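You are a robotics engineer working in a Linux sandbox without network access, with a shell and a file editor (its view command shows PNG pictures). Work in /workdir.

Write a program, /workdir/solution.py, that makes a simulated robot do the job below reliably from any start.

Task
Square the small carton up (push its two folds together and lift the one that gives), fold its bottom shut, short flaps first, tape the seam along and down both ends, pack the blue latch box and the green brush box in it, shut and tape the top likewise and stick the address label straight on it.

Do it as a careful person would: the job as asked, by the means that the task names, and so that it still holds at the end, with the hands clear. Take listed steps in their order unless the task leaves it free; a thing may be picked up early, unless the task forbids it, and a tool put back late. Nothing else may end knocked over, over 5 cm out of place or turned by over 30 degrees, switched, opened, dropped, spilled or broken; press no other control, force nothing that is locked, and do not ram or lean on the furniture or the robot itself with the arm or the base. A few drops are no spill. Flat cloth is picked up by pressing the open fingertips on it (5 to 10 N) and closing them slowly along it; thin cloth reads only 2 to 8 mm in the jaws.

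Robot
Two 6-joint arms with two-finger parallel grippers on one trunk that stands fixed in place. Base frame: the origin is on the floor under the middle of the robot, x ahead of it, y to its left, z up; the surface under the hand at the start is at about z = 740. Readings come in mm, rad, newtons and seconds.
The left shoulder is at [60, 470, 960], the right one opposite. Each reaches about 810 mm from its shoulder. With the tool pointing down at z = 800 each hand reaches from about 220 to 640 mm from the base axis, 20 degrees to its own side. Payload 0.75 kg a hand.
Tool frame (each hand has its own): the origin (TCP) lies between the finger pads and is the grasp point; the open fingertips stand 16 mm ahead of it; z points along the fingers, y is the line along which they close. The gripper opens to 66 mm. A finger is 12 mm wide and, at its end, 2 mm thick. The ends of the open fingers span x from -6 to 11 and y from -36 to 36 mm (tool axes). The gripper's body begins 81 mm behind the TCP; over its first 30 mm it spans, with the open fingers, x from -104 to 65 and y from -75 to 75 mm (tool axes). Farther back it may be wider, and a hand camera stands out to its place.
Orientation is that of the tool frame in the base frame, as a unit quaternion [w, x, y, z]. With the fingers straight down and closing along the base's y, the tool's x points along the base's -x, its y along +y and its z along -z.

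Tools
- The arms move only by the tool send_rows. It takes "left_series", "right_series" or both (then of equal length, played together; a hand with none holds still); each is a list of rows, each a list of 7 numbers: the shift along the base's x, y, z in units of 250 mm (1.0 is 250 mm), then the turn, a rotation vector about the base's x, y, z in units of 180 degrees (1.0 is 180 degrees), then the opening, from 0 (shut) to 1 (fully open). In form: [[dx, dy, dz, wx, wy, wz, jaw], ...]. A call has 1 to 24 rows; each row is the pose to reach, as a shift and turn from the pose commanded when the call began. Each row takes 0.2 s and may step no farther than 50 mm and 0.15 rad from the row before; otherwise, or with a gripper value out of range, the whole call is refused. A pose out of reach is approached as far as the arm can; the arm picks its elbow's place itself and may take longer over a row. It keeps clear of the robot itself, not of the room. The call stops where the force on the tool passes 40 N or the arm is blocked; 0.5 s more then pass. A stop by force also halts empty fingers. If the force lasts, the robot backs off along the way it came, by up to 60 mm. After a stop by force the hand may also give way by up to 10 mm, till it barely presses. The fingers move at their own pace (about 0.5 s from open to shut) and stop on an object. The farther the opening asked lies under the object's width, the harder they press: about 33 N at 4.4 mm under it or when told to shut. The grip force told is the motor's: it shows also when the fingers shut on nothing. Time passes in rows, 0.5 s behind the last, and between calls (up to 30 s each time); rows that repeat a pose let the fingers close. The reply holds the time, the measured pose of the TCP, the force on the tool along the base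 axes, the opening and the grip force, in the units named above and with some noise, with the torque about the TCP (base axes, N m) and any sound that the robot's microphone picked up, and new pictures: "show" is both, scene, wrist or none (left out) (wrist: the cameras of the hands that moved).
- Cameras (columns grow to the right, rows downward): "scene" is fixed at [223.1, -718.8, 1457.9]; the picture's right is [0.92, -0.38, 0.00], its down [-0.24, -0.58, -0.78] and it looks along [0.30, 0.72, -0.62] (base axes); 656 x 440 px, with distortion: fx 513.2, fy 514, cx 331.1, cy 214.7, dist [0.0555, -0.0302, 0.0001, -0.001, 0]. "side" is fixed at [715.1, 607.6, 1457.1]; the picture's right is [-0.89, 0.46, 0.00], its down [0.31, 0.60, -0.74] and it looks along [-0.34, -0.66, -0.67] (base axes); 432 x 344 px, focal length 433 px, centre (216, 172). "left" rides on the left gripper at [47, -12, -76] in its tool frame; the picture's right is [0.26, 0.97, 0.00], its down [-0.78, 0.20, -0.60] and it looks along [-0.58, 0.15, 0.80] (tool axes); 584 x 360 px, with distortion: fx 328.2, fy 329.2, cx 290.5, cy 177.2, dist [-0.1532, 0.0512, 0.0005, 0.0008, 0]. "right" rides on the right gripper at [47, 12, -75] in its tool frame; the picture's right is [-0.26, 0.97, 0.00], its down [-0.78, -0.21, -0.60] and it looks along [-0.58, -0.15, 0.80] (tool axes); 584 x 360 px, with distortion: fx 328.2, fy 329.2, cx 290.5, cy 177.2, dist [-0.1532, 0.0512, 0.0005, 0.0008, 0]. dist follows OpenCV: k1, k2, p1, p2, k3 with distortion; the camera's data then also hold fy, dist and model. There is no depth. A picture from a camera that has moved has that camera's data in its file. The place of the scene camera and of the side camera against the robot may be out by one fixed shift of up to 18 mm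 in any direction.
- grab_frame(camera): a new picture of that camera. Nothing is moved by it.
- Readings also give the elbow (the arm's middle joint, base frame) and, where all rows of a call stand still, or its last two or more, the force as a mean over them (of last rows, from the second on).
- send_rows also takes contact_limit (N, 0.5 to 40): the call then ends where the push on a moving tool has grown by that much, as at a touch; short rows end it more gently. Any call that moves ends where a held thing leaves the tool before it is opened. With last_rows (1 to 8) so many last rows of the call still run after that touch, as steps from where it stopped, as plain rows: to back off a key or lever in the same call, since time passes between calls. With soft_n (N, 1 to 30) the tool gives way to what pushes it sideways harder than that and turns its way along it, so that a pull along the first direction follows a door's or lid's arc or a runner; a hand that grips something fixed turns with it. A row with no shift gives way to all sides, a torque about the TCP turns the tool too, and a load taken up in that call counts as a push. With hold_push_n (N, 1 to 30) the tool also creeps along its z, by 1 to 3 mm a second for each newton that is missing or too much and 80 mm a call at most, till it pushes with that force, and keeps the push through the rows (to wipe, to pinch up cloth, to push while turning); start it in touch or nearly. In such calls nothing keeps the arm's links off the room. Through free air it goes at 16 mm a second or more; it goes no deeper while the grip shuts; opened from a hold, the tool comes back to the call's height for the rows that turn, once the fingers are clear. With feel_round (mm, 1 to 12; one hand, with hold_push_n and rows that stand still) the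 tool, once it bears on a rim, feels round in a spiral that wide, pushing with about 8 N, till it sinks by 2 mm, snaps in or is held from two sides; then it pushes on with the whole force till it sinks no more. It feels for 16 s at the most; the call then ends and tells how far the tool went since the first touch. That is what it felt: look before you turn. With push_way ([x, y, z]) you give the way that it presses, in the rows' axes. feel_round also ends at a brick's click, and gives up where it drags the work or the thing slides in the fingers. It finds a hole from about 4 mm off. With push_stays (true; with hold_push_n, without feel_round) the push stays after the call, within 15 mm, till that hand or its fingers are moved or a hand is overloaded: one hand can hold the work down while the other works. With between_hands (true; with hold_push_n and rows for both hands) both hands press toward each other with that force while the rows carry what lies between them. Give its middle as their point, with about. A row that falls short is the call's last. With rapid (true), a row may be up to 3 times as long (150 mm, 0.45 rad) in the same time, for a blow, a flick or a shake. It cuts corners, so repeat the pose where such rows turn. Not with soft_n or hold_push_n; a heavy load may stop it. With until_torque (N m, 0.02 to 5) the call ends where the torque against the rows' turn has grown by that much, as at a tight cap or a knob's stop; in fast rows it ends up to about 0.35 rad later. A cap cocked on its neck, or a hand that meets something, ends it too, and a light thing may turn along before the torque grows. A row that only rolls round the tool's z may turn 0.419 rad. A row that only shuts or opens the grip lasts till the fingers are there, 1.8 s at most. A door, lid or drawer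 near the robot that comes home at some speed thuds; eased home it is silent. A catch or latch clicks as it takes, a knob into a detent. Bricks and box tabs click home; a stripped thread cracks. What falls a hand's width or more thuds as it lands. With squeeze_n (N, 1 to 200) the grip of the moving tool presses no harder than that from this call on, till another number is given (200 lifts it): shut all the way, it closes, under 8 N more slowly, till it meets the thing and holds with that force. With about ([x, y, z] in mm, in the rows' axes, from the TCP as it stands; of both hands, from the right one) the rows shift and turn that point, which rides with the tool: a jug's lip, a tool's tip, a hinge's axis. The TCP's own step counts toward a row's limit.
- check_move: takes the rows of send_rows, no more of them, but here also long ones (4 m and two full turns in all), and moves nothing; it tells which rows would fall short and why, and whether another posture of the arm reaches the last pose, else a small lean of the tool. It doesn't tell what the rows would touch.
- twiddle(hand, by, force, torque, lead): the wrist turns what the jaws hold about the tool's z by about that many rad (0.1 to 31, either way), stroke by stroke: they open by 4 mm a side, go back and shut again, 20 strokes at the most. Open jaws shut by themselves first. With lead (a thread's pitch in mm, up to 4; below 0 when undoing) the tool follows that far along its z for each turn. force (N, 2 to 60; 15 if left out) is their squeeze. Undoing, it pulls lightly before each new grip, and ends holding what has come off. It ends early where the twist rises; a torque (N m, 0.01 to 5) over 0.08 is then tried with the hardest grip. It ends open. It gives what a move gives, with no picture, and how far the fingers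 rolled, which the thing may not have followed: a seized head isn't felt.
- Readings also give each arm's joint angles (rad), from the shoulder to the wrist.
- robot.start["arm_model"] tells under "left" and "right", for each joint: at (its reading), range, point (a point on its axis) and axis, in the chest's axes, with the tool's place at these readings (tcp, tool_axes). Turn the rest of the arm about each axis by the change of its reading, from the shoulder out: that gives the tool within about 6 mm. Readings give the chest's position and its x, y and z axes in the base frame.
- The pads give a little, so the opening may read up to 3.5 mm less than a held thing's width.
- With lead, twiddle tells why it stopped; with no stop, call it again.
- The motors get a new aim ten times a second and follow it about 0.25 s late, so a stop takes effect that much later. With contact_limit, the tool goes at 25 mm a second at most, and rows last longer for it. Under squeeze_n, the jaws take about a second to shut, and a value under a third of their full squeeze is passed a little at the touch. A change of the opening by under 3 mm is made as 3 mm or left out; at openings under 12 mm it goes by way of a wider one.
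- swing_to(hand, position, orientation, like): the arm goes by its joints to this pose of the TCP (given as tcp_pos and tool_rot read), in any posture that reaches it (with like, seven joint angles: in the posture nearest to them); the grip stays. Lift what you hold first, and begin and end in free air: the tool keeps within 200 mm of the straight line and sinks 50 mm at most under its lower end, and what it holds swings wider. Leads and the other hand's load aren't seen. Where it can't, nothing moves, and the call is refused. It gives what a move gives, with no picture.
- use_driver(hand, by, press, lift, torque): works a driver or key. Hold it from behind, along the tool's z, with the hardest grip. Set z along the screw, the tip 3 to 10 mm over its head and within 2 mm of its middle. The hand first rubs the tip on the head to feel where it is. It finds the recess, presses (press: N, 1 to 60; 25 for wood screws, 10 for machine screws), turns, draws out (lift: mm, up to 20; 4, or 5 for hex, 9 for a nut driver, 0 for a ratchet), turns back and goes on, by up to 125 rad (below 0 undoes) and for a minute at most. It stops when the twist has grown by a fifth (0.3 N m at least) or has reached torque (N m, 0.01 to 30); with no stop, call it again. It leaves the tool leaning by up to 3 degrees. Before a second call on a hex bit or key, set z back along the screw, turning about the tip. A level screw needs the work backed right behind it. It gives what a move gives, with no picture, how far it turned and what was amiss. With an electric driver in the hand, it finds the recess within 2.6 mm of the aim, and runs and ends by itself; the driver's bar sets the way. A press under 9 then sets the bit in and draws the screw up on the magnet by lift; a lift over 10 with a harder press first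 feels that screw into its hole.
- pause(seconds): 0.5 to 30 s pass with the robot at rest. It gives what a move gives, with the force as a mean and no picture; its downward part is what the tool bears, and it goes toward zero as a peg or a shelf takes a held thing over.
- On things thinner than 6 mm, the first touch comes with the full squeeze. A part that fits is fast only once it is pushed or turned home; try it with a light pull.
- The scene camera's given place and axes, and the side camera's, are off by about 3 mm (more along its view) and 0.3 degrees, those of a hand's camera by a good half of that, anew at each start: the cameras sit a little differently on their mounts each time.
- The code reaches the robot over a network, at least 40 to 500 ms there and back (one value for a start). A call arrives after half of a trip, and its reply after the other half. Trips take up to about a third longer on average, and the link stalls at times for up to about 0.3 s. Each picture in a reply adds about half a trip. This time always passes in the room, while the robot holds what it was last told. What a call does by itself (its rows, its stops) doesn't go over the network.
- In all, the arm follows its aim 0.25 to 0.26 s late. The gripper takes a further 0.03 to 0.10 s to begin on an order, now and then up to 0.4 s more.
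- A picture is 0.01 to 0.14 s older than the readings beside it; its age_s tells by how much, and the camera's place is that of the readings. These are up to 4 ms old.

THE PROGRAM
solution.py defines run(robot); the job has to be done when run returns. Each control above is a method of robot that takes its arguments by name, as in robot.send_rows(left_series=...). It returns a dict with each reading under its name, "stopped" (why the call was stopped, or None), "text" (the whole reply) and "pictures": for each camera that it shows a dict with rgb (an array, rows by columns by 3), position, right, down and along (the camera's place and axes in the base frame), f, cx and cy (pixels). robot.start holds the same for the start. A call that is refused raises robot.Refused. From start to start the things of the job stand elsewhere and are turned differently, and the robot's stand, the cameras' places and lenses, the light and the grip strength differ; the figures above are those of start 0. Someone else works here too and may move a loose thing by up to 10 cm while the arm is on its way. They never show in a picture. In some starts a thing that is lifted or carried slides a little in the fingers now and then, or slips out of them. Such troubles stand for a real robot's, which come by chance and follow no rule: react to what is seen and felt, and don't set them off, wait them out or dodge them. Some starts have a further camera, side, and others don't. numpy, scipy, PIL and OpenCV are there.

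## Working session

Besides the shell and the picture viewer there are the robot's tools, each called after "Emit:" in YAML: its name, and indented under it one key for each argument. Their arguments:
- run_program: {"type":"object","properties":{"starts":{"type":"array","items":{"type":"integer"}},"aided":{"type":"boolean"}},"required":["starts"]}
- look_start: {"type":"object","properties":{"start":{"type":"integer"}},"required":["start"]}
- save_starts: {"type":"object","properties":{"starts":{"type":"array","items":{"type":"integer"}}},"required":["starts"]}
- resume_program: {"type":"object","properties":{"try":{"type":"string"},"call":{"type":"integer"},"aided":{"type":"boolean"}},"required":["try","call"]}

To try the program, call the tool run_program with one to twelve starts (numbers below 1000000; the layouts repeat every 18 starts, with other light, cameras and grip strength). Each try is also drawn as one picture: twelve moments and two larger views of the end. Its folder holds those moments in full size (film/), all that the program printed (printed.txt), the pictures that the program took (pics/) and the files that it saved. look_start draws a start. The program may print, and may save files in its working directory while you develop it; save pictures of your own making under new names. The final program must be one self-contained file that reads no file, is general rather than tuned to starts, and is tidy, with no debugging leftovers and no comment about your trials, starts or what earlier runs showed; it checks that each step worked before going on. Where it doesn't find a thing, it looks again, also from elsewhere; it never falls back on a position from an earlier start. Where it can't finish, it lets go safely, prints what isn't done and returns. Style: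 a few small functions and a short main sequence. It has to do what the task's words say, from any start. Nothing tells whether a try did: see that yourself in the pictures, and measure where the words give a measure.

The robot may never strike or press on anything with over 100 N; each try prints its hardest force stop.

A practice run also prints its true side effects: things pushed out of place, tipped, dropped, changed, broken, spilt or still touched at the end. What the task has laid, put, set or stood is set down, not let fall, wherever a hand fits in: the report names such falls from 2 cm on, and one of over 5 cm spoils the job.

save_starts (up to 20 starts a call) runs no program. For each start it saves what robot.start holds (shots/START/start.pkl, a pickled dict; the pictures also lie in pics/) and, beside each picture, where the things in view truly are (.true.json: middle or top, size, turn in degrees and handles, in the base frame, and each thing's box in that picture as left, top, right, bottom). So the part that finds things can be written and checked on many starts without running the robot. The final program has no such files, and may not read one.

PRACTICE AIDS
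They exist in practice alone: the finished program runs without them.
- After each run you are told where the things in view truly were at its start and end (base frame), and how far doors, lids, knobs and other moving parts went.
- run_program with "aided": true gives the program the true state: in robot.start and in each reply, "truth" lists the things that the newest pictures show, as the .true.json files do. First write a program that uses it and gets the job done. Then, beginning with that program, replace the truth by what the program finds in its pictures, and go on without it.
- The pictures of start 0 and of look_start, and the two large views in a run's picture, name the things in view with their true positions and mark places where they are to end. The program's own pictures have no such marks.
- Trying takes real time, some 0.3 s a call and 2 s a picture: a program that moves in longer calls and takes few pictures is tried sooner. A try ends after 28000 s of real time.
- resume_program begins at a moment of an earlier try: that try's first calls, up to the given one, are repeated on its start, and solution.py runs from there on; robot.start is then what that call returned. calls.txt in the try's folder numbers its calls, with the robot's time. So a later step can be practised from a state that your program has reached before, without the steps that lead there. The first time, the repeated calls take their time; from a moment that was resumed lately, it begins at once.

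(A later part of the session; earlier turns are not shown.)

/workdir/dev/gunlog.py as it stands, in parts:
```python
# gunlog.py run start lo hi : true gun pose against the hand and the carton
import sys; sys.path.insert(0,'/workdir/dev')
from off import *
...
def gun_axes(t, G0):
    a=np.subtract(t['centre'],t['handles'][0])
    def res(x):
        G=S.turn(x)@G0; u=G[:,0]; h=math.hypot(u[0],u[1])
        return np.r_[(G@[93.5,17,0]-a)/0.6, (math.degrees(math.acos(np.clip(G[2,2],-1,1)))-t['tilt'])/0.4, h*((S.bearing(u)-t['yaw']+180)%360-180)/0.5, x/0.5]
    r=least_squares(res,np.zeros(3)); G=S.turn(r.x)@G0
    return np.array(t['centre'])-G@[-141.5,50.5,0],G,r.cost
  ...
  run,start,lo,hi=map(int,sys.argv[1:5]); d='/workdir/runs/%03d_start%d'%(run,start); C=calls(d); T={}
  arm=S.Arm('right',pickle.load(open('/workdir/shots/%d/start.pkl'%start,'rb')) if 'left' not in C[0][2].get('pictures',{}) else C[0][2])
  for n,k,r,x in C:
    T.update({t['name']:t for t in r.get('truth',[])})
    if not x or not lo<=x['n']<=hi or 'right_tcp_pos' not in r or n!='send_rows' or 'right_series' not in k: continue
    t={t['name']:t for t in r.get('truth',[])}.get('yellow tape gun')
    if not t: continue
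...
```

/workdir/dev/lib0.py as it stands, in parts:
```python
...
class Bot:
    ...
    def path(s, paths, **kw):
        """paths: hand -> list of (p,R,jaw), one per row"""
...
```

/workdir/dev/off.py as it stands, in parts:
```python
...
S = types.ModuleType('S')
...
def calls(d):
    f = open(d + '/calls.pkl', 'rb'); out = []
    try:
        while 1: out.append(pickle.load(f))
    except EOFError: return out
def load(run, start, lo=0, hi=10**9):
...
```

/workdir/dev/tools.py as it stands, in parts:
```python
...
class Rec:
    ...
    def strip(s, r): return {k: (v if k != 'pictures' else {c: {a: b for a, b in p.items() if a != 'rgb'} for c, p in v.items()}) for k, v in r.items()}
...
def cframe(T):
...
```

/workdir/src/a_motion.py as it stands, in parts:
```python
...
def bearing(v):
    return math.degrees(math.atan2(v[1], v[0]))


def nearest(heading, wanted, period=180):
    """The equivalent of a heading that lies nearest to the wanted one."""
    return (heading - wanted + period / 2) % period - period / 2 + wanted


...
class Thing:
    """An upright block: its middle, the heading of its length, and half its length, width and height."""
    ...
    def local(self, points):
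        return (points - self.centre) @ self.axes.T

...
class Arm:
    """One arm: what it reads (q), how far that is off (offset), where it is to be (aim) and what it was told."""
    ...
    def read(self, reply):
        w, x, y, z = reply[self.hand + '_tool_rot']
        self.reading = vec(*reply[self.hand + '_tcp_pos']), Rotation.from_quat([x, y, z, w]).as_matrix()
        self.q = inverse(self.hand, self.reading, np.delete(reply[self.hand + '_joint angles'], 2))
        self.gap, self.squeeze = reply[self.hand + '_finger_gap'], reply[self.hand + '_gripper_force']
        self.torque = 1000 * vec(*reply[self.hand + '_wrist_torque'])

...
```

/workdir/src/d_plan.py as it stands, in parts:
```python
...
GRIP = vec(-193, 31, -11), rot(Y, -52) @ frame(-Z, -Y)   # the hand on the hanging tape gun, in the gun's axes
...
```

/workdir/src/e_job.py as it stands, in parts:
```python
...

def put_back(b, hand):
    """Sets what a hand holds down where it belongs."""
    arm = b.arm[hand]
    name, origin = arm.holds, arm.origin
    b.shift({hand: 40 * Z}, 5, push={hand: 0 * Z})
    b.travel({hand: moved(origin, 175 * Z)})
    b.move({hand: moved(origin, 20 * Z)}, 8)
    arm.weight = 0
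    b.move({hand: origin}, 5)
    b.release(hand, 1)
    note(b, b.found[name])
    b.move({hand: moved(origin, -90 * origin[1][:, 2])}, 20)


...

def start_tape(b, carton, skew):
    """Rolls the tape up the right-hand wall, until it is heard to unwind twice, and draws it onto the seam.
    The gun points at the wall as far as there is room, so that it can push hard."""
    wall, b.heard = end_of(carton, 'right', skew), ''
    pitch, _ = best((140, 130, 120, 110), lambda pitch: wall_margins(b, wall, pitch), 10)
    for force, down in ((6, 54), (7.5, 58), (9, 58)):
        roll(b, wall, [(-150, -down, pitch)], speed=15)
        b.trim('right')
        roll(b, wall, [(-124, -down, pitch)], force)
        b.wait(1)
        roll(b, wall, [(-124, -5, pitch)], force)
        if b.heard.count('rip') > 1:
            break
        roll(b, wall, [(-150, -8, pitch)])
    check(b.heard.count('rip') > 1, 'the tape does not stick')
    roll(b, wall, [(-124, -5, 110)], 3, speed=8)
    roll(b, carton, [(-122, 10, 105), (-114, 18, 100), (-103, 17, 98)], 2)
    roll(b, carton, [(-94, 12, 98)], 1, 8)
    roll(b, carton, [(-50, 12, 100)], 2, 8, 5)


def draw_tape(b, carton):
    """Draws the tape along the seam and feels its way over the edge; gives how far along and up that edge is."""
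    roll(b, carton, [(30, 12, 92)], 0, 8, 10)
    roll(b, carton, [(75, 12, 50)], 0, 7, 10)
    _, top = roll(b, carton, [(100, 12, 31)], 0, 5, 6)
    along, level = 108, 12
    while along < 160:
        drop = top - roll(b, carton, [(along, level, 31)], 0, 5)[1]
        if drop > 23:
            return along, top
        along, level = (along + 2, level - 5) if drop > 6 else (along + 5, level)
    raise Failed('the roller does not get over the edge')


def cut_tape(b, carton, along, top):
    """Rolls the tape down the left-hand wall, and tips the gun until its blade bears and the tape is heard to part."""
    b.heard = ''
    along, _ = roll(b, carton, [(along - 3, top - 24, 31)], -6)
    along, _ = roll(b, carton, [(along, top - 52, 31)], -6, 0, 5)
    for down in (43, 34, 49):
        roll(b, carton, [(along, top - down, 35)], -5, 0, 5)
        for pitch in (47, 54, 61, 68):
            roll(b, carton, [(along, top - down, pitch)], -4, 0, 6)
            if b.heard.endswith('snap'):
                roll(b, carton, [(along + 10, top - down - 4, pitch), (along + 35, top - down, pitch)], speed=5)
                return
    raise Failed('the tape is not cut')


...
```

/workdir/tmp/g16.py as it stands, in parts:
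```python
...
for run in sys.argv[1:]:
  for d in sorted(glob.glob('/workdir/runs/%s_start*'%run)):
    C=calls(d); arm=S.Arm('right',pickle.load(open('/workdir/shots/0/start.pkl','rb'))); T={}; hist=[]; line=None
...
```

```bash
cd /workdir; grep -H "^cal" runs/05[3-7]_start*/log.txt | cut -c6-; cat > tmp/g20.py <<'E'
# lateral place and yaw of the true roller at start, at the far edge and on the far wall
import sys, glob; sys.path.insert(0,'/workdir/dev')
from gunlog import *
for d in sorted(sum([glob.glob('/workdir/runs/%s_start*'%r) for r in sys.argv[1:]],[])):
    start=int(d.split('start')[1]); C=calls(d); T={}; arm=S.Arm('right',pickle.load(open('/workdir/shots/%d/start.pkl'%(start%18),'rb'))); rows=[]; cur={}
    for n,k,r,x in C:
        T.update({t['name']:t for t in r.get('truth',[])})
        if not x or n!='send_rows' or 'right_series' not in k or 'yellow tape gun' not in T: continue
        names=[w[0] for w in x['who']]; ph=[p for p in ('start_tape','draw_tape','cut_tape','put_back') if p in names]
        if not ph: continue
        t=T['yellow tape gun']; arm.read(r); arm.offset=x['cal']['right'][0]; p,R=arm.pose; G0=R@S.GRIP[1].T
        if arm.gap>30: continue
        if ph[0]=='put_back':
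            if cur: rows.append(cur); cur={}
            continue
        o,G,_=gun_axes(t,G0); c,Rc=S.cframe(T); cart=S.Thing(c,S.nearest(S.bearing(Rc[:,0]),135)); l=cart.local(o)-(0,0,S.TOP); w=cart.axes@G[:,2]
        cur.setdefault(ph[0],[]).append((l[1],math.degrees(math.asin(w[0])),math.degrees(math.asin(w[2])),l[0],l[2],r['text'].partition('heard')[2].partition('\n')[0]))
    for c in rows:
        if 'cut_tape' not in c: continue
        f=lambda v:'(%3d y%3d r%3d)'%tuple(np.round(v[:3]))
        print(d[-11:],'start',f(c['start_tape'][-3]),'mid',f(c['draw_tape'][0]),'far',f(c['draw_tape'][2]),'edge',f(c['draw_tape'][-1]),'wall',f(c['cut_tape'][0]),f(c['cut_tape'][1]),'|'.join(v[5].replace('rip','r').replace('snap','S').replace(', ','').strip(': ') for v in c['draw_tape'][3:]+c['cut_tape']))
E
python3 tmp/g20.py 056 057
```

```text
053_start19/log.txt:cal [-1.8 -0.1  0.   2.8  2.3  0.3] [ 0.5  0.3 -0.1  0.1 -1.   3.6] 244 472
053_start20/log.txt:cal [-1.1 -0.1  0.5  2.9  1.6  1.4] [-0.5  0.5 -0.   2.2  1.5 -0.6] 188 220
053_start21/log.txt:cal [ 0.8  0.1  0.1 -2.9  0.7  0.2] [-0.2 -0.2  0.2  2.5 -1.   4.8] 172 468
053_start22/log.txt:cal [-0.9  0.  -0.1  0.9  1.2  0.7] [ 1.4  0.5 -0.4 -2.7 -1.2 -2. ] 296 324
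053_start24/log.txt:cal [ 1.5  0.3  0.2 -4.  -0.8 -2. ] [ 0.7 -0.1  0.1 -1.4 -0.2  0.1] 244 368
053_start25/log.txt:cal [ 0.2 -0.  -0.1  0.1 -1.2 -1.1] [-0.3  0.   0.4  1.5 -1.4  0.5] 176 316
053_start27/log.txt:cal [-0.4 -0.1  0.4  0.2  0.7 -3. ] [ 1.3  0.5 -0.3 -1.7 -1.6 -1.4] 244 372
053_start28/log.txt:cal [ 0.9 -0.1 -0.2 -1.9  2.4  3.4] [ 1.   0.5 -0.2 -2.8  2.  -2.4] 152 596
053_start30/log.txt:cal [ 1.   0.4 -0.7  0.5 -0.2 -2.9] [ 0.2  0.2  0.4 -2.3  2.   2.9] 188 388
053_start32/log.txt:cal [-1.  -0.2  0.2  2.8 -0.5 -0.6] [-0.4 -0.3  0.6  1.8 -1.3  1.7] 248 320
053_start33/log.txt:cal [ 1.6  0.5 -0.7 -2.9 -2.3 -2.1] [-0.2  0.2  0.  -0.6 -0.1  0.8] 248 464
053_start34/log.txt:cal [-0.6  0.2  0.1  1.5  0.8 -0.8] [-0.6  0.4  0.1  3.1 -1.1 -1.1] 232 368
054_start37/log.txt:cal [-1.5 -0.1  0.1  2.7  2.4  0.3] [ 0.5  0.3 -0.1  0.1 -1.   4. ] 244 468
054_start38/log.txt:cal [-0.9 -0.2  0.4  2.9  1.5  1.4] [-0.8  0.5 -0.1  2.1  1.5 -0.3] 192 216
054_start39/log.txt:cal [ 0.7  0.2  0.1 -3.   0.7  0.2] [-0.   0.1  0.4  2.4 -1.2  4.9] 176 472
054_start40/log.txt:cal [-0.8  0.  -0.1  1.   1.2  0.8] [ 1.5  0.8 -0.4 -2.7 -1.2 -2.2] 296 320
054_start42/log.txt:cal [ 1.4  0.5  0.1 -4.  -0.8 -1.9] [ 0.8  0.   0.  -1.5 -0.2 -0.3] 244 364
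054_start43/log.txt:cal [ 0.2 -0.2  0.1  0.  -1.2 -0.9] [-0.4 -0.   0.4  1.5 -1.5  0.4] 188 316
054_start46/log.txt:cal [ 0.9  0.1 -0.4 -1.9  2.5  3.4] [ 1.1  0.7 -0.4 -2.8  2.3 -2.2] 240 264
054_start50/log.txt:cal [-1.  -0.2  0.2  2.8 -0.6 -0.7] [-0.5 -0.5  0.7  1.8 -1.3  1.8] 252 316
055_start55/log.txt:cal [-1.5 -0.2  0.   2.7  2.3  0.3] [ 0.5  0.3 -0.1  0.1 -1.   4. ] 244 472
055_start56/log.txt:cal [-1.1 -0.3  0.4  2.9  1.4  1.4] [-0.8  0.2  0.   2.1  1.4 -0.7] 196 216
055_start57/log.txt:cal [ 0.8  0.1  0.1 -3.   0.7  0.1] [-0.4 -0.3  0.6  2.4 -1.3  5. ] 180 468
055_start60/log.txt:cal [ 1.6  0.3  0.2 -4.1 -0.8 -2.2] [ 0.8 -0.2  0.3 -1.4 -0.3 -0. ] 244 364
055_start61/log.txt:cal [ 0.1 -0.2  0.2  0.  -1.3 -0.9] [-0.5 -0.   0.5  1.4 -1.5  0.3] 188 316
055_start63/log.txt:cal [-0.5 -0.2  0.3  0.2  0.6 -3.2] [ 1.2  0.2 -0.2 -1.7 -1.6 -1.6] 252 368
055_start64/log.txt:cal [ 0.7  0.1 -0.4 -1.9  2.5  2.8] [ 0.7  0.5 -0.3 -2.8  2.1 -2.4] 240 264
055_start68/log.txt:cal [-0.8 -0.2  0.1  2.8 -0.6 -0.5] [-0.7 -0.1  0.5  1.8 -1.1  1.6] 248 312
056_start72/log.txt:cal [ 0.2  0.1  0.3 -1.9  0.6  1.2] [ 0.4 -0.  -0.5  1.6 -0.7  1.2] 192 468
056_start73/log.txt:cal [-1.6 -0.2  0.1  2.8  2.3  0.3] [ 0.6  0.3  0.   0.1 -1.1  3.6] 244 472
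056_start74/log.txt:cal [-1.  -0.2  0.5  2.9  1.5  1.1] [-1.   0.4 -0.1  2.2  1.5 -0.4] 192 216
056_start75/log.txt:cal [ 0.6  0.1  0.  -2.9  0.7  0. ] [-0.3 -0.1  0.5  2.5 -1.2  4.7] 180 472
056_start76/log.txt:cal [-0.7 -0.1 -0.1  0.9  1.2  0.7] [ 1.2  0.8 -0.5 -2.7 -1.2 -2. ] 296 316
056_start77/log.txt:cal [ 1.9  0.4 -0.  -4.7  0.2 -0.6] [ 1.5 -0.   0.9 -4.  -0.4  1.2] 240 464
056_start78/log.txt:cal [ 1.2  0.5  0.  -3.9 -0.7 -1.7] [ 1.  -0.1  0.2 -1.4 -0.2 -0.1] 248 368
056_start79/log.txt:cal [ 0.2 -0.  -0.1  0.  -1.2 -0.9] [-0.4 -0.1  0.4  1.5 -1.4  0.4] 188 316
056_start80/log.txt:cal [ 0.1 -0.   0.1  0.4 -0.4  0.4] [ 0.2  0.2 -0.  -1.4  0.7 -2.1] 244 464
056_start81/log.txt:cal [-0.7 -0.   0.2  0.1  0.6 -3.3] [ 1.1  0.3 -0.2 -1.7 -1.6 -1.5] 252 368
057_start72/log.txt:cal [ 0.1  0.4  0.  -1.8  0.7  1.3] [ 0.5  0.2 -0.7  1.5 -0.6  1.3] 196 468
057_start73/log.txt:cal [-1.6 -0.2  0.1  2.8  2.3  0.3] [ 0.6  0.3  0.1  0.1 -1.1  3.6] 244 472
057_start74/log.txt:cal [-0.9 -0.3  0.5  2.9  1.5  1.1] [-0.9  0.3  0.   2.2  1.4 -0.4] 192 216
057_start75/log.txt:cal [ 0.6  0.1  0.1 -3.   0.6  0.1] [-0.3 -0.   0.5  2.5 -1.2  4.6] 180 468
057_start76/log.txt:cal [-0.7 -0.  -0.1  1.   1.2  0.7] [ 1.3  0.8 -0.5 -2.7 -1.2 -2. ] 296 316
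057_start77/log.txt:cal [ 1.9  0.5 -0.  -4.7  0.2 -0.8] [ 1.5 -0.1  0.9 -4.  -0.4  1.3] 240 464
057_start78/log.txt:cal [ 1.3  0.3  0.3 -4.  -0.8 -1.8] [ 1.  -0.1  0.2 -1.4 -0.2 -0.1] 248 364
057_start79/log.txt:cal [ 0.2 -0.1  0.   0.1 -1.2 -0.9] [-0.4 -0.2  0.3  1.5 -1.4  0.4] 188 316
057_start80/log.txt:cal [ 0.   0.1  0.   0.4 -0.3  0.5] [ 0.3  0.2 -0.1 -1.5  0.7 -1.9] 248 464
057_start81/log.txt:cal [-0.6  0.2 -0.1  0.1  0.7 -3.4] [ 1.   0.3 -0.2 -1.7 -1.6 -1.5] 252 368
057_start82/log.txt:cal [ 0.8 -0.  -0.2 -1.9  2.4  3.1] [ 1.2  0.7 -0.2 -2.8  2.2 -2.4] 240 268
057_start83/log.txt:cal [-0.4 -0.   0.3  0.9  1.1 -1.9] [-0.9  0.2 -0.1  2.7  1.2 -2.4] 244 464
056_start72 start (  7 y -2 r -1) mid (  0 y -3 r  0) far (  0 y  2 r  0) edge ( -2 y  2 r  0) wall (  0 y  2 r  0) (  1 y  3 r  0) ||||r|r||S|
056_start73 start (  6 y -1 r  2) mid (  5 y  1 r  1) far (  3 y  2 r  0) edge ( -1 y  1 r  2) wall (  2 y  2 r  2) (  4 y  2 r  2) |r||||||r|r||S|
056_start73 start (  4 y -1 r  1) mid (  2 y -1 r  1) far (  1 y  3 r  0) edge (  2 y  2 r  1) wall (  1 y -2 r  2) ( -1 y -1 r  2) r|||||||r|rSr||S|
056_start74 start ( -2 y -1 r  0) mid (  0 y  2 r  0) far ( -5 y  1 r  0) edge ( -4 y  1 r  0) wall ( -3 y  3 r  1) ( -3 y  3 r  1) ||r|||||r|r||S|
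056_start74 start ( -1 y  0 r  0) mid ( -3 y  1 r  0) far ( -8 y  2 r  0) edge ( -4 y  1 r  0) wall ( -4 y -1 r  0) ( -4 y -1 r  0) ||||||r|rSr|Sr|S|
056_start75 start (  5 y  0 r  2) mid (  4 y  2 r  1) far (  0 y  1 r  1) edge ( -1 y  1 r  1) wall ( -1 y  3 r  1) ( -1 y  3 r  2) |||||||r|r|||S|
056_start75 start ( -3 y  0 r  2) mid ( -2 y  4 r  2) far ( -7 y  4 r  1) edge ( -6 y  4 r  1) wall ( -5 y  3 r  1) ( -7 y  2 r  2) r|||||||r|r||S|
056_start76 start (  4 y  0 r  0) mid (  1 y -2 r  0) far (  0 y  1 r  0) edge ( -4 y  2 r  1) wall (  0 y  2 r  0) (  0 y  2 r  1) |||||r||r|S|
056_start76 start (  4 y  3 r  1) mid (  2 y  3 r  1) far (  3 y  4 r  0) edge (  3 y  4 r  0) wall (  4 y -1 r  1) (  3 y  0 r  2) ||||r||r|rS|
056_start77 start ( -2 y -1 r  1) mid ( -5 y -4 r  1) far ( -1 y  1 r  0) edge ( -5 y  1 r  1) wall ( -6 y  2 r  2) ( -3 y  2 r  2) |r||||||r|r||S|
056_start77 start (  3 y  1 r  1) mid ( -3 y -2 r  1) far ( -2 y  3 r  0) edge ( -3 y  2 r  1) wall ( -3 y -1 r  2) ( -1 y  0 r  2) ||||r||r|S|
056_start78 start ( -7 y -4 r  1) mid ( -9 y  0 r  2) far (-13 y  3 r  1) edge ( -9 y  1 r  1) wall (-10 y  9 r -3) (-13 y 11 r -4) r|||||||r|||S|
056_start78 start ( -1 y  0 r  1) mid ( -5 y -2 r  1) far ( -6 y  4 r  0) edge ( -4 y  2 r  1) wall ( -1 y  0 r  1) ( -3 y  2 r -1) ||r||||||r|rSr||S|
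056_start78 start ( -8 y -2 r  0) mid ( -8 y  4 r  0) far (-15 y  2 r  0) edge (-20 y  2 r  2) wall (-16 y -1 r  1) (-19 y  3 r -2) ||||||||S|||||||||||||||||
056_start79 start (  0 y  0 r  0) mid (  2 y  1 r  0) far (  0 y  2 r  0) edge (  0 y  2 r  0) wall (  1 y  2 r  1) (  2 y  2 r  1) r|||||||r|r||S|
056_start79 start ( -1 y  0 r  0) mid (  0 y  2 r  0) far ( -1 y  2 r  0) edge ( -3 y  2 r  0) wall (  0 y -1 r  0) ( -2 y -1 r  1) |||||r|r||S|
056_start80 start (  0 y -3 r  1) mid ( -3 y -1 r  2) far (  0 y  2 r  1) edge (  2 y  1 r  1) wall (  3 y  5 r -1) ( -2 y  7 r -1) |||||r|r||S|
056_start80 start ( -3 y  1 r  2) mid ( -4 y  0 r  2) far ( -5 y  4 r  0) edge ( -3 y  2 r  1) wall ( -4 y  1 r  0) ( -7 y  3 r  0) ||||||Sr|rSr||S|
056_start80 start ( -4 y -1 r  2) mid ( -9 y -3 r  2) far ( -3 y  3 r  0) edge ( -3 y  2 r  1) wall ( -3 y  4 r -2) ( -4 y  4 r -2) |r||||r|rSr||S|
056_start80 start ( -3 y  1 r  2) mid ( -4 y  2 r  2) far ( -3 y  3 r  0) edge ( -3 y  3 r  1) wall ( -5 y  2 r  0) ( -5 y  2 r  0) |r|||||r|rSr|SrSr|S|
056_start81 start (  2 y -1 r  0) mid (  2 y  1 r  0) far ( -9 y  1 r  0) edge ( -9 y  1 r  1) wall ( -9 y  3 r -1) ( -5 y  4 r -1) |r|||||r|r||S|
056_start81 start (  0 y  1 r  0) mid ( -4 y -2 r  0) far (-10 y  4 r  0) edge ( -9 y  3 r  0) wall ( -6 y -2 r  0) ( -5 y -1 r -1) |r||||||r|rSr|Sr|S|
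057_start72 start (  4 y -1 r  2) mid ( -5 y -5 r  3) far (-12 y  5 r  5) edge (-13 y  6 r  4) wall (-19 y 11 r  3) (-27 y 15 r  3) ||||r|||S|
057_start72 start ( -3 y -4 r  3) mid ( -6 y  0 r  5) far (-12 y  3 r  4) edge (-14 y  4 r  3) wall (-26 y 16 r -1) (-30 y 17 r  0) ||r|||S|
057_start72 start (  6 y -1 r  2) mid (  3 y  2 r  2) far (-13 y  2 r  5) edge (-13 y  2 r  4) wall (-13 y  9 r  1) (-15 y 10 r  1) |||r|r||S|
057_start72 start (  0 y -2 r  2) mid ( -3 y -2 r  3) far (-10 y  6 r  5) edge (-15 y  7 r  5) wall (-26 y 12 r  3) (-29 y 13 r  3) ||||||S|
057_start72 start ( -5 y -1 r  3) mid ( -8 y  0 r  4) far (-19 y  8 r  6) edge (-27 y 10 r  7) wall (-49 y 20 r  5) (-55 y 22 r  6) |||S|||
057_start72 start (  5 y  1 r  1) mid ( -4 y -4 r  2) far (  3 y  3 r  1) edge (  3 y  3 r  1) wall ( -3 y  6 r -2) ( -3 y  7 r -2) |||r|||S|
057_start78 start (  1 y -1 r -1) mid ( -4 y -1 r  0) far ( -7 y  1 r  0) edge ( -6 y -1 r  1) wall ( -4 y  7 r -6) ( -4 y  7 r -5) |||||r|r||S|
057_start78 start ( -2 y -1 r  1) mid ( -1 y  0 r  1) far ( -9 y  4 r  2) edge ( -3 y  2 r  1) wall ( -7 y  6 r -3) ( -6 y  7 r -5) r|||||||r|rSr||S|
057_start80 start (  2 y -1 r  1) mid ( -1 y -2 r  1) far (  0 y  1 r  0) edge (  0 y  1 r  1) wall ( -3 y 10 r -6) ( -4 y 11 r -5) |||r||r|S|
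057_start80 start (  2 y  1 r  2) mid (  1 y  4 r  2) far (  0 y  3 r  0) edge ( -1 y  2 r  2) wall ( -4 y  7 r -5) ( -6 y  8 r -4) |||r||r|S|
057_start81 start (  2 y  0 r  1) mid ( -3 y -3 r  1) far ( -3 y  1 r  0) edge ( -5 y  0 r  2) wall ( -6 y  9 r -6) ( -6 y 10 r -5) r||||rr|||S|
057_start81 start (  1 y  0 r  0) mid ( -5 y -2 r  0) far ( -6 y  3 r  0) edge ( -5 y  1 r  1) wall ( -4 y  3 r -5) ( -5 y  3 r -3) r|||||r||SrSr|SrSrS|
057_start82 start (  7 y  2 r  0) mid (  1 y -2 r  0) far (  3 y  2 r  0) edge ( -2 y  2 r  1) wall (  2 y  1 r  0) (  0 y  2 r  2) |||r||r|rS|
057_start82 start (  1 y  1 r  2) mid ( -1 y  4 r  2) far ( -1 y  3 r  0) edge ( -3 y  3 r  0) wall ( -3 y -1 r  1) ( -1 y  0 r  2) ||r|||S|
057_start83 start (  1 y  1 r  2) mid ( -1 y  0 r  1) far ( -3 y  3 r  0) edge ( -9 y  2 r  2) wall ( -2 y  5 r -1) ( -5 y  6 r  0) |r||||r|r||S|
057_start83 start ( -3 y  0 r  2) mid ( -1 y  4 r  2) far ( -3 y  4 r  0) edge ( -9 y  3 r  2) wall ( -5 y  4 r -2) ( -7 y  5 r -1) ||||r|r||S|
```

```bash
cd /workdir; grep -H GAUGE runs/056_start72/log.txt | cut -c10-; grep -n "mark 6\|mark 7\|FAILED" runs/056_start72/log.txt; python3 dev/gl.py 56 72 222 300 | head -40; cat dev/gunlog.py | head -30
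```

```text
start72/log.txt:   GAUGE tcp [-206.5   31.   -16.1] rot [-0.  -4.6 -0. ]
43:FAILED find the things : the tape gun is not to be seen as it should be
213:== mark 6 call 293 tape the bottom
273:== mark 7 call 377 put the tape gun back
403:FAILED tape the top : the tape gun does not stay where it is seen
441:FAILED tape the top : the tape gun does not stay where it is seen
479:FAILED tape the top : the tape gun does not stay where it is seen
#222 stand_94 (-351 -88 -151) p0 err[485  44   9] rot[ 47 -37 -94] tcp[-58 353 155] g2 
#236 splay12 (-351 -86 -151) p0 err[484  41 119] rot[  27  -21 -100] tcp[-50 307 206] g2 
#237 splay14 (-351 -86 -161) p0 err[485  40 128] rot[  27  -21 -100] tcp[-50 307 215] g2 
#238 splay15 (-358 -84 -152) p0 err[492  38 120] rot[  27  -21 -100] tcp[-49 315 207] g2 
#239 splay17 (-359 -83 -151) p0 err[492  50 150] rot[ 55  19 -83] tcp[-88 306 191] g3 
#240 splay17 (-358 -86 -151) p0 err[491  50 169] rot[ 68  40 -69] tcp[-100  303  169] g2 
#242 splay19 (-359 -84 -151) p0 err[492  51 148] rot[ 53  16 -84] tcp[-87 306 191] g2 
#263 crease42 (-351 -104 -156) p0 err[298 -24 -26] rot[-73 -20 155] tcp[ 42 265 113] g16 
#280 fold_l70 (-355 -107 -151) p0 err[464  88 258] rot[  4  -6 -60] tcp[-152  321  271] g0 
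#281 fold_l71 (-355 -107 -151) p0 err[465  88 256] rot[  4  -7 -60] tcp[-151  322  270] g0 
#282 fold_l71 (-355 -107 -151) p0 err[464  90 259] rot[  4  -7 -60] tcp[-149  322  272] g0 
#283 fold_l71 (-355 -107 -151) p0 err[467  87 264] rot[  4  -6 -60] tcp[-151  321  276] g0 
#284 fold_l72 (-355 -107 -151) p0 err[467 129 171] rot[  4  -6 -60] tcp[-109  331  183] g0 
#285 fold_l73 (-359 -95 -151) p0 err[486 182 188] rot[  4  -6 -60] tcp[-25 355 201] g0 
#286 fold_l74 (-359 -94 -151) p0 err[482 209 156] rot[  4  -5 -60] tcp[ -6 361 164] g0 
#288 fold_l76 (-360 -93 -151) p0 err[479 169 266] rot[  4  -6 -60] tcp[-44 350 279] g0 
# gunlog.py run start lo hi : true gun pose against the hand and the carton
import sys; sys.path.insert(0,'/workdir/dev')
from off import *
import math
from scipy.optimize import least_squares
from scipy.spatial.transform import Rotation
src=open('/workdir/dev/tools.py').read(); i=src.index('def cframe'); j=src.index('def state'); exec(src[i:j], S.__dict__)
def gun_axes(t, G0):
    a=np.subtract(t['centre'],t['handles'][0])
    def res(x):
        G=S.turn(x)@G0; u=G[:,0]; h=math.hypot(u[0],u[1])
        return np.r_[(G@[93.5,17,0]-a)/0.6, (math.degrees(math.acos(np.clip(G[2,2],-1,1)))-t['tilt'])/0.4, h*((S.bearing(u)-t['yaw']+180)%360-180)/0.5, x/0.5]
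    r=least_squares(res,np.zeros(3)); G=S.turn(r.x)@G0
    return np.array(t['centre'])-G@[-141.5,50.5,0],G,r.cost
if __name__=='__main__':
  run,start,lo,hi=map(int,sys.argv[1:5]); d='/workdir/runs/%03d_start%d'%(run,start); C=calls(d); T={}
  arm=S.Arm('right',pickle.load(open('/workdir/shots/%d/start.pkl'%start,'rb')) if 'left' not in C[0][2].get('pictures',{}) else C[0][2])
  for n,k,r,x in C:
    T.update({t['name']:t for t in r.get('truth',[])})
    if not x or not lo<=x['n']<=hi or 'right_tcp_pos' not in r or n!='send_rows' or 'right_series' not in k: continue
    t={t['name']:t for t in r.get('truth',[])}.get('yellow tape gun')
    if not t: continue
    arm.read(r); arm.offset=x['cal']['right'][0]; p,R=arm.pose; G0=R@S.GRIP[1].T
    o,G,cost=gun_axes(t,G0); rel=np.degrees(S.rotvec(G0.T@G)); tcp=G.T@(p-o)
    c,Rc=S.cframe({k:v for k,v in T.items()}); h=S.nearest(S.bearing(Rc[:,0]),135); cart=S.Thing(c,h)
    l=cart.local(o)-(0,0,S.TOP); u,w=cart.axes@G[:,0],cart.axes@G[:,2]
    print('#%d %-12s roller(%4.0f %3.0f %4.0f) pitch %5.1f axle yaw %5.1f tilt %5.1f | in grip rot%s tcp%s F%s g%.1f %s'%(x['n'],x['who'][-2][0] if x['who'][-2][0]!='play' else [w[0] for w in x['who'] if w[0] not in('play','move','g','f','roll','run')][-1],*l,math.degrees(math.atan2(-u[2],-u[0])),math.degrees(math.asin(w[0])),math.degrees(math.asin(w[2])),rel.round(0),tcp.round(0),(cart.axes@arm.force).round(0),arm.gap,r['text'].partition('heard')[2].partition('\n')[0][:30]))
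```

```bash
cd /workdir; python3 dev/gl.py 56 72 293 350 | head -36; echo; python3 dev/gl.py 57 80 204 250 | head -30; python3 - <<'E'
import sys; sys.path.insert(0,'/workdir/dev')
from off import *
for run,s,ns in ((57,72,(231,236,239,249,264)),(56,72,(300,303,306,309,320,335))):
  for n,k,r,x in calls('/workdir/runs/%03d_start%d'%(run,s)):
    if x and x['n'] in ns:
        print(run,x['n'],[t for t in r.get('truth',[]) if 'gun' in t['name']], np.round(r.get('right_joint angles',[]),2))
E
```

```text
#311 take_g98 (-358 -93 -151) p0 err[   6  -40 -125] rot[  0 -42   0] tcp[-190   35   -4] g22 
#312 take_g99 (-358 -93 -151) p0 err[   6  -40 -125] rot[  0 -42   0] tcp[-190   35   -4] g22 
#313 take_g04 (-359 -115 -151) p73 err[  5 -18 -20] rot[ -2 -10  -1] tcp[-197   35   -3] g22 
#314 take_g04 (-355 -129 -96) p76 err[ 3 -6  2] rot[ 1 -3 -1] tcp[-200   35   -3] g22 
#315 take_g05 (-356 -128 -94) p76 err[ 8 -7 -1] rot[-2 -3 -1] tcp[-200   35   -4] g22 
#316 gauge_22 (-259 -45 132) p119 err[ 4 -1  8] rot[ 8 -2  0] tcp[-198   30   -3] g22 
#317 gauge_22 (-132 -36 120) p124 err[-8  8  6] rot[ 2 -3  0] tcp[-203   24  -12] g22 
#318 gauge_22 (-164 -14 30) p99 err[ 3 18 13] rot[ 0 -3  0] tcp[-206   27  -18] g22 
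#329 start_75 (-149 5 -54) p110 err[-1 15 11] rot[ 1 -3  0] tcp[-204   27  -18] g22 
#330 start_76 (-150 7 -54) p110 err[-3 15 11] rot[ 2 -3  0] tcp[-204   26  -17] g22 
#331 start_76 (-150 6 -55) p110 err[-3 16 11] rot[ 1 -3  0] tcp[-204   27  -18] g22 
#332 start_76 (-150 5 -54) p110 err[-3 16 10] rot[ 1 -3  0] tcp[-204   27  -18] g22 
#333 start_77 (-125 6 -54) p110 err[-5 17 10] rot[ 0 -3  3] tcp[-204   28  -18] g22 rip
#335 start_80 (-125 6 -4) p110 err[ 2 19 14] rot[ 0 -4  4] tcp[-204   27  -18] g22 rip
#336 start_85 (-102 8 18) p105 err[ 5 17 15] rot[ 1 -3  1] tcp[-206   26  -18] g22 
#337 start_85 (-85 6 18) p100 err[ 3 17 14] rot[-1 -3  1] tcp[-206   27  -17] g22 
#338 start_86 (-83 5 9) p98 err[ 9 17 16] rot[ 2 -4  0] tcp[-207   26  -16] g22 rip
#339 start_87 (-48 4 9) p100 err[ 4 17 15] rot[ 2 -4  0] tcp[-207   26  -16] g22 rip
#346 draw_t92 (24 0 10) p91 err[ 3 20 13] rot[-1 -4 -1] tcp[-207   27  -15] g22 rip, rip
#347 draw_t93 (73 0 9) p50 err[12 22 11] rot[ 1 -7  2] tcp[-209   28  -10] g22 rip, rip
#348 draw_t94 (96 0 10) p32 err[17 22  6] rot[ 2 -7  2] tcp[-210   29   -9] g22 rip
#349 draw_t97 (106 1 9) p33 err[15 20  7] rot[ 1 -7  2] tcp[-210   29   -9] g22 
#350 draw_t97 (111 -1 9) p33 err[15 21  7] rot[ 1 -7  2] tcp[-210   29   -9] g22 

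#213 take_g03 (-477 -138 -151) p0 err[  37  -20 -124] rot[  1 -42   0] tcp[-193   31   -3] g22 
#214 take_g04 (-477 -138 -151) p0 err[  36  -22 -124] rot[  1 -42   0] tcp[-193   31   -2] g22 
#215 take_g09 (-459 -149 -153) p38 err[ 14 -13 -18] rot[ 0 -9  0] tcp[-198   31   -7] g22 
#216 take_g09 (-448 -157 -96) p46 err[ 4 -5  1] rot[-3 -1  0] tcp[-198   31   -9] g22 
#217 take_g10 (-447 -156 -96) p46 err[ 4 -6  1] rot[-3 -1  0] tcp[-199   32   -9] g22 
#218 gauge_27 (-373 -110 -46) p59 err[ 0 -2  5] rot[ 0 -1  0] tcp[-197   32   -5] g22 
#219 gauge_27 (-161 5 40) p99 err[-3 -4  4] rot[ 0 -1  0] tcp[-197   34   -4] g22 
#229 start_84 (-145 4 -49) p141 err[-8 -4 -4] rot[ 0 -1  1] tcp[-198   35   -4] g22 
#230 start_85 (-144 3 -49) p141 err[-7 -4 -2] rot[ 0 -1  0] tcp[-198   35   -4] g22 
#231 start_85 (-146 2 -47) p141 err[-9 -3 -5] rot[ 0 -1  0] tcp[-198   35   -4] g22 
#232 start_86 (-124 1 -51) p140 err[-10  -4  -4] rot[ 0 -1  6] tcp[-199   36   -4] g23 rip
#234 start_88 (-125 3 -8) p139 err[-6 -5  3] rot[ 1 -1  7] tcp[-199   35   -4] g23 rip, rip
#235 start_93 (-126 2 -8) p108 err[ 3 -3  9] rot[ 0 -1  7] tcp[-199   35   -5] g23 
#236 start_94 (-90 2 18) p100 err[ 3 -2  8] rot[-1 -1  1] tcp[-199   34   -5] g22 
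#237 start_95 (-93 2 9) p96 err[ 6 -3  9] rot[ 1 -1  0] tcp[-199   34   -5] g22 rip
#238 start_96 (-46 0 9) p99 err[ 2 -3  7] rot[ 0 -1  0] tcp[-199   34   -6] g22 rip
#245 draw_t01 (21 0 9) p89 err[ 0 -2  5] rot[-1 -1  0] tcp[-198   33   -6] g22 rip, rip
#246 draw_t02 (70 0 9) p48 err[14 -1 -3] rot[ 1 -1  5] tcp[-198   32   -6] g23 rip, rip
#247 draw_t03 (99 0 9) p31 err[ 9 -1 -3] rot[ 1 -1  4] tcp[-198   31   -5] g22 rip
#248 draw_t06 (108 0 10) p32 err[11 -1 -5] rot[ 1 -1  3] tcp[-198   31   -6] g22 
#249 draw_t06 (125 -1 -10) p35 err[ 7 -1  0] rot[ 0 -1  0] tcp[-198   30   -6] g22 
#250 draw_t06 (126 0 -16) p35 err[12 -2 -5] rot[ 0 -1  0] tcp[-198   30   -5] g22 
57 231 [{'name': 'yellow tape gun', 'centre': [421.0, -468.0, 769.0], 'size': [307.0, 125.0, 58.0], 'yaw': 34.0, 'tilt': 0, 'foot_top_z': [740.0, 798.0], 'handles': [[354.0, -535.0, 769.0]]}] [-0.2  0.4  0.   2.2  0.3  0.4  2.1]
57 236 [{'name': 'yellow tape gun', 'centre': [423.0, -470.0, 919.0], 'size': [307.0, 125.0, 58.0], 'yaw': 35.0, 'tilt': 39, 'foot_top_z': [801.0, 1038.0], 'handles': [[373.0, -526.0, 978.0]]}] [-0.2 -0.1  0.   2.1  0.1  1.1  2.3]
57 239 [{'name': 'yellow tape gun', 'centre': [544.0, -279.0, 1089.0], 'size': [307.0, 125.0, 58.0], 'yaw': 154.0, 'tilt': 87, 'foot_top_z': [925.0, 1253.0], 'handles': [[549.0, -276.0, 1184.0]]}] [ 0.2  0.3  0.   1.   0.5  1.4 -0.6]
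57 249 [{'name': 'yellow tape gun', 'centre': [590.0, -310.0, 920.0], 'size': [307.0, 125.0, 58.0], 'yaw': 137.0, 'tilt': 90, 'foot_top_z': [776.0, 1064.0], 'handles': [[635.0, -352.0, 991.0]]}] [-0.   0.8  0.   0.9  1.1  1.5 -0.7]
57 264 [{'name': 'yellow tape gun', 'centre': [291.0, -19.0, 1071.0], 'size': [307.0, 125.0, 58.0], 'yaw': -55.0, 'tilt': 84, 'foot_top_z': [911.0, 1231.0], 'handles': [[246.0, 40.0, 1131.0]]}] [ 1.5  0.4  0.   1.1 -0.9  1.4  0.4]
56 300 [{'name': 'yellow tape gun', 'centre': [421.0, -468.0, 769.0], 'size': [307.0, 125.0, 58.0], 'yaw': 34.0, 'tilt': 0, 'foot_top_z': [740.0, 798.0], 'handles': [[354.0, -535.0, 769.0]]}] [-0.   0.1  0.   1.8  0.1  1.1  2.4]
56 303 [{'name': 'yellow tape gun', 'centre': [421.0, -468.0, 769.0], 'size': [307.0, 125.0, 58.0], 'yaw': 34.0, 'tilt': 0, 'foot_top_z': [740.0, 798.0], 'handles': [[354.0, -535.0, 769.0]]}] [-0.   0.2  0.   1.9  0.1  0.9  2.4]
56 306 [{'name': 'yellow tape gun', 'centre': [421.0, -468.0, 769.0], 'size': [307.0, 125.0, 58.0], 'yaw': 34.0, 'tilt': 0, 'foot_top_z': [740.0, 798.0], 'handles': [[354.0, -535.0, 769.0]]}] []
56 309 [{'name': 'yellow tape gun', 'centre': [421.0, -468.0, 769.0], 'size': [307.0, 125.0, 58.0], 'yaw': 34.0, 'tilt': 0, 'foot_top_z': [740.0, 798.0], 'handles': [[354.0, -535.0, 769.0]]}] [-0.2  0.2  0.   2.3  0.2  0.6  2.1]
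56 320 [{'name': 'yellow tape gun', 'centre': [543.0, -280.0, 1082.0], 'size': [307.0, 125.0, 58.0], 'yaw': 154.0, 'tilt': 87, 'foot_top_z': [918.0, 1246.0], 'handles': [[547.0, -277.0, 1177.0]]}] []
56 335 [{'name': 'yellow tape gun', 'centre': [536.0, -263.0, 1031.0], 'size': [307.0, 125.0, 58.0], 'yaw': 130.0, 'tilt': 91, 'foot_top_z': [864.0, 1197.0], 'handles': [[546.0, -276.0, 1124.0]]}] [ 0.2  0.3  0.   1.3  0.7  1.2 -0.6]
```

```bash
cd /workdir; sed -n '/^def roll/,/^def tape_shows/p' runs/056_start72/solution.py; sed -n '/^def flex/,/^def end_of/p' runs/056_start72/solution.py
```

```text
def roll(b, carton, way, along=0., down=0., speed=4):
    """Takes the gun's roller through (along, up, pitch), pushing so; gives how far along and up it has got."""
    arm, force = b.right, along * carton.along - down * Z
    b.move({'right': [tape_pose(carton, *p, force, b.grasp) for p in way]}, speed, push={'right': force})
    p, R = arm.pose
    axle = R @ b.grasp[1][2]
    return carton.local(p + turn(GUN_FLEX * (arm.torque @ axle) * axle) @ R @ arm.point)[::2] - (0, TOP)


def hold_down(b, pose, jaw):
    b.move({'left': moved(pose, 15 * Z)}, 10)
    b.move({'left': pose}, 5, {'left': jaw}, {'left': -16 * Z})
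    check(abs(b.left.miss[2]) < 7, 'the long flaps do not lie flat')


def start_tape(b, carton, skew):
    """Sticks the tape's end on the right-hand wall, and draws it up and onto the seam; the roller must lie flat on the wall."""
    for force, twist in ((5, -1), (5, -4), (4, 2), (7, -5)):
        wall = end_of(carton, 'right', skew + twist)
        roll(b, wall, [(-150, -55, 110)], speed=15)
        b.trim('right')
        roll(b, wall, [(-123, -55, 110)], force)
        b.wait(1)
        b.heard = ''
        roll(b, wall, [(-123, -6, 110)], force)
        if 'rip' in b.heard:
            break
        roll(b, wall, [(-150, -8, 110)])
    check('rip' in b.heard, 'the tape does not stick')
    roll(b, carton, [(-122, 10, 105), (-114, 18, 100), (-95, 17, 98)], 2)
    roll(b, carton, [(-85, 12, 98)], 2, 8)
    roll(b, carton, [(-50, 12, 100)], 2, 8, 5)


def draw_tape(b, carton):
    """Draws the tape along the seam and feels its way over the edge; gives how far along and up that edge is."""
    roll(b, carton, [(30, 12, 92)], 0, 8, 10)
    roll(b, carton, [(75, 12, 50)], 0, 7, 10)
    _, top = roll(b, carton, [(100, 12, 33)], 0, 4.5, 6)
    along, level = 108, 12
    while along < 160:
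        drop = top - roll(b, carton, [(along, level, 33)], 0, 4.5)[1]
        if drop > 23:
            return along, top
        along, level = (along + 2, level - 5) if drop > 6 else (along + 5, level)
    raise Failed('the roller does not get over the edge')


def cut_tape(b, carton, along, top):
    """Rolls the tape down the left-hand wall, and tips the gun until its blade bears and the tape is heard to part."""
    along, _ = roll(b, carton, [(along - 3, top - 27, 33)], -6)
    along, _ = roll(b, carton, [(along, top - 50, 33)], -6, 0, 5)
    b.heard = ''
    for down in (42, 33, 49):
        roll(b, carton, [(along, top - down, 35)], -5, 0, 5)
        for pitch in (47, 54, 61, 68):
            roll(b, carton, [(along, top - down, pitch)], -4, 0, 6)
            if 'snap' in b.heard:
                roll(b, carton, [(along + 10, top - down - 4, pitch), (along + 35, top - down, pitch)], speed=5)
                return
    raise Failed('the tape is not cut')


def tape_shows(b, hand, carton):
```

```bash
cd /workdir; for s in 72 80 81; do echo "056 $s"; python3 dev/gl.py 56 $s 200 420 | grep "draw_t\|cut_t" | tail -9; echo "057 $s";  python3 dev/gl.py 57 $s 200 300 | grep "draw_t\|cut_t" | tail -7; done
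```

```text
056 72
#349 draw_t97 (106 1 9) p33 err[15 20  7] rot[ 1 -7  2] tcp[-210   29   -9] g22 
#350 draw_t97 (111 -1 9) p33 err[15 21  7] rot[ 1 -7  2] tcp[-210   29   -9] g22 
#351 draw_t97 (127 -1 -9) p36 err[18 20  5] rot[ 1 -7  0] tcp[-210   28   -9] g22 
#352 draw_t97 (129 -1 -14) p36 err[18 19  5] rot[ 1 -6  0] tcp[-210   28   -9] g22 
#353 cut_ta06 (124 0 -31) p36 err[16 18  8] rot[ 1 -6 -7] tcp[-211   27   -9] g23 rip
#354 cut_ta07 (124 1 -50) p34 err[12 18 13] rot[ 2 -6 -7] tcp[-211   27   -9] g23 rip
#355 cut_ta10 (127 0 -47) p38 err[ 7 18 17] rot[ 2 -6 -8] tcp[-211   27   -9] g23 
#356 cut_ta12 (125 1 -41) p49 err[ 6 18 15] rot[ 2 -6 -7] tcp[-210   26   -9] g23 snap
#357 cut_ta14 (170 6 -44) p53 err[ 0 12 19] rot[ 1 -4 -7] tcp[-211   25   -9] g23 
057 72
#268 draw_t06 (131 -13 -9) p36 err[ 5 30 -1] rot[ 1 -9 -1] tcp[-199   27   -9] g22 
#269 draw_t06 (131 -13 -13) p35 err[ 8 29 -4] rot[ 1 -9 -1] tcp[-199   27   -9] g22 
#270 cut_ta16 (127 -19 -24) p35 err[-3 38  6] rot[  4 -13  -8] tcp[-200   27   -8] g24 rip
#271 cut_ta17 (130 -27 -56) p34 err[-11  45  11] rot[  6 -16  -8] tcp[-199   27   -7] g24 
#272 cut_ta19 (130 -28 -46) p40 err[-14  46  11] rot[  6 -16  -9] tcp[-199   26   -7] g24 
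#273 cut_ta21 (131 -29 -43) p52 err[-14  47   6] rot[  6 -16  -9] tcp[-198   25   -7] g24 snap
#274 cut_ta23 (159 1 -43) p51 err[-5 17  9] rot[-2 -5 -6] tcp[-200   25  -11] g23 
056 80
#246 draw_t97 (125 0 -7) p36 err[ 9  1 -1] rot[ 0 -2 -1] tcp[-199   32   -7] g22 
#247 draw_t97 (125 0 -7) p36 err[10  2 -2] rot[ 0 -2 -1] tcp[-198   31   -7] g22 
#248 draw_t97 (128 0 -12) p37 err[ 9  1 -2] rot[ 0 -2 -1] tcp[-198   31   -7] g22 
#249 draw_t97 (128 1 -24) p36 err[10 -1 -2] rot[ 1 -1 -1] tcp[-199   31   -7] g22 
#250 cut_ta06 (127 2 -37) p37 err[7 1 1] rot[ 3 -2 -8] tcp[-199   30   -7] g24 rip
#251 cut_ta07 (127 -1 -60) p36 err[-3  4 10] rot[ 5 -3 -9] tcp[-198   31   -7] g24 rip
#252 cut_ta10 (126 -1 -53) p39 err[0 4 7] rot[ 4 -3 -8] tcp[-199   31   -7] g24 
#253 cut_ta12 (127 -1 -52) p50 err[-4  2 10] rot[ 4 -3 -8] tcp[-199   31   -7] g24 snap
#254 cut_ta14 (170 1 -52) p54 err[-17   3  15] rot[ 4 -3 -8] tcp[-198   31   -7] g24 
057 80
#249 draw_t06 (125 -1 -10) p35 err[ 7 -1  0] rot[ 0 -1  0] tcp[-198   30   -6] g22 
#250 draw_t06 (126 0 -16) p35 err[12 -2 -5] rot[ 0 -1  0] tcp[-198   30   -5] g22 
#251 cut_ta16 (126 -2 -31) p36 err[5 3 4] rot[  9  -5 -10] tcp[-200   30   -5] g25 rip
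#252 cut_ta17 (127 -3 -54) p33 err[-9  2 20] rot[  9  -4 -10] tcp[-199   30   -6] g25 
#253 cut_ta19 (125 -5 -52) p38 err[3 3 5] rot[ 9 -5 -9] tcp[-199   30   -5] g25 rip
#254 cut_ta21 (129 -4 -50) p50 err[-6  2 12] rot[ 9 -4 -9] tcp[-200   31   -6] g25 snap
#255 cut_ta23 (173 0 -51) p55 err[-21   2  18] rot[  9  -5 -10] tcp[-199   31   -6] g25 
056 81
#368 draw_t97 (126 -6 0) p36 err[ 7 -5 -1] rot[ 0  0 -1] tcp[-196   32   -6] g22 
#369 draw_t97 (128 -10 -18) p35 err[ 6 -5  0] rot[ 0  0 -1] tcp[-197   33   -6] g22 
#370 draw_t97 (132 -10 -15) p35 err[ 8 -4 -2] rot[1 0 0] tcp[-197   33   -6] g22 
#371 draw_t97 (134 -9 -31) p35 err[ 4 -5  2] rot[ 1  0 -1] tcp[-197   32   -5] g22 
#372 cut_ta06 (125 -8 -33) p35 err[ 7 -6  0] rot[ 1  0 -7] tcp[-198   31   -6] g23 rip
#373 cut_ta07 (125 -5 -53) p35 err[ 4 -6  3] rot[ 2  0 -7] tcp[-198   31   -6] g23 rip
#374 cut_ta10 (124 -7 -52) p37 err[ 4 -5  4] rot[ 1  0 -7] tcp[-198   32   -6] g23 
#375 cut_ta12 (126 -5 -53) p48 err[-5 -5  9] rot[ 1  0 -7] tcp[-198   32   -7] g23 snap
#376 cut_ta14 (172 -5 -57) p52 err[-12  -6  14] rot[ 1  0 -7] tcp[-198   32   -6] g23 
057 81
#269 draw_t06 (133 -1 -13) p37 err[2 0 2] rot[ 0 -1 -2] tcp[-196   32   -9] g22 
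#270 draw_t06 (134 -4 -25) p37 err[4 2 1] rot[ 0 -1 -2] tcp[-196   33   -9] g22 
#271 cut_ta16 (127 -5 -44) p35 err[0 5 7] rot[ 10  -5 -10] tcp[-198   31   -9] g25 rip, rip
#272 cut_ta17 (126 -5 -63) p33 err[-8  6 16] rot[10 -5 -9] tcp[-198   32   -9] g25 
#273 cut_ta19 (127 -7 -60) p38 err[-5  6 10] rot[ 10  -5 -10] tcp[-198   31   -9] g26 
#274 cut_ta21 (130 -7 -59) p50 err[-8  6 10] rot[ 10  -5 -10] tcp[-198   33  -10] g26 snap
#275 cut_ta23 (171 0 -62) p53 err[-19   0  17] rot[ 7 -2 -9] tcp[-198   33  -10] g24 
```

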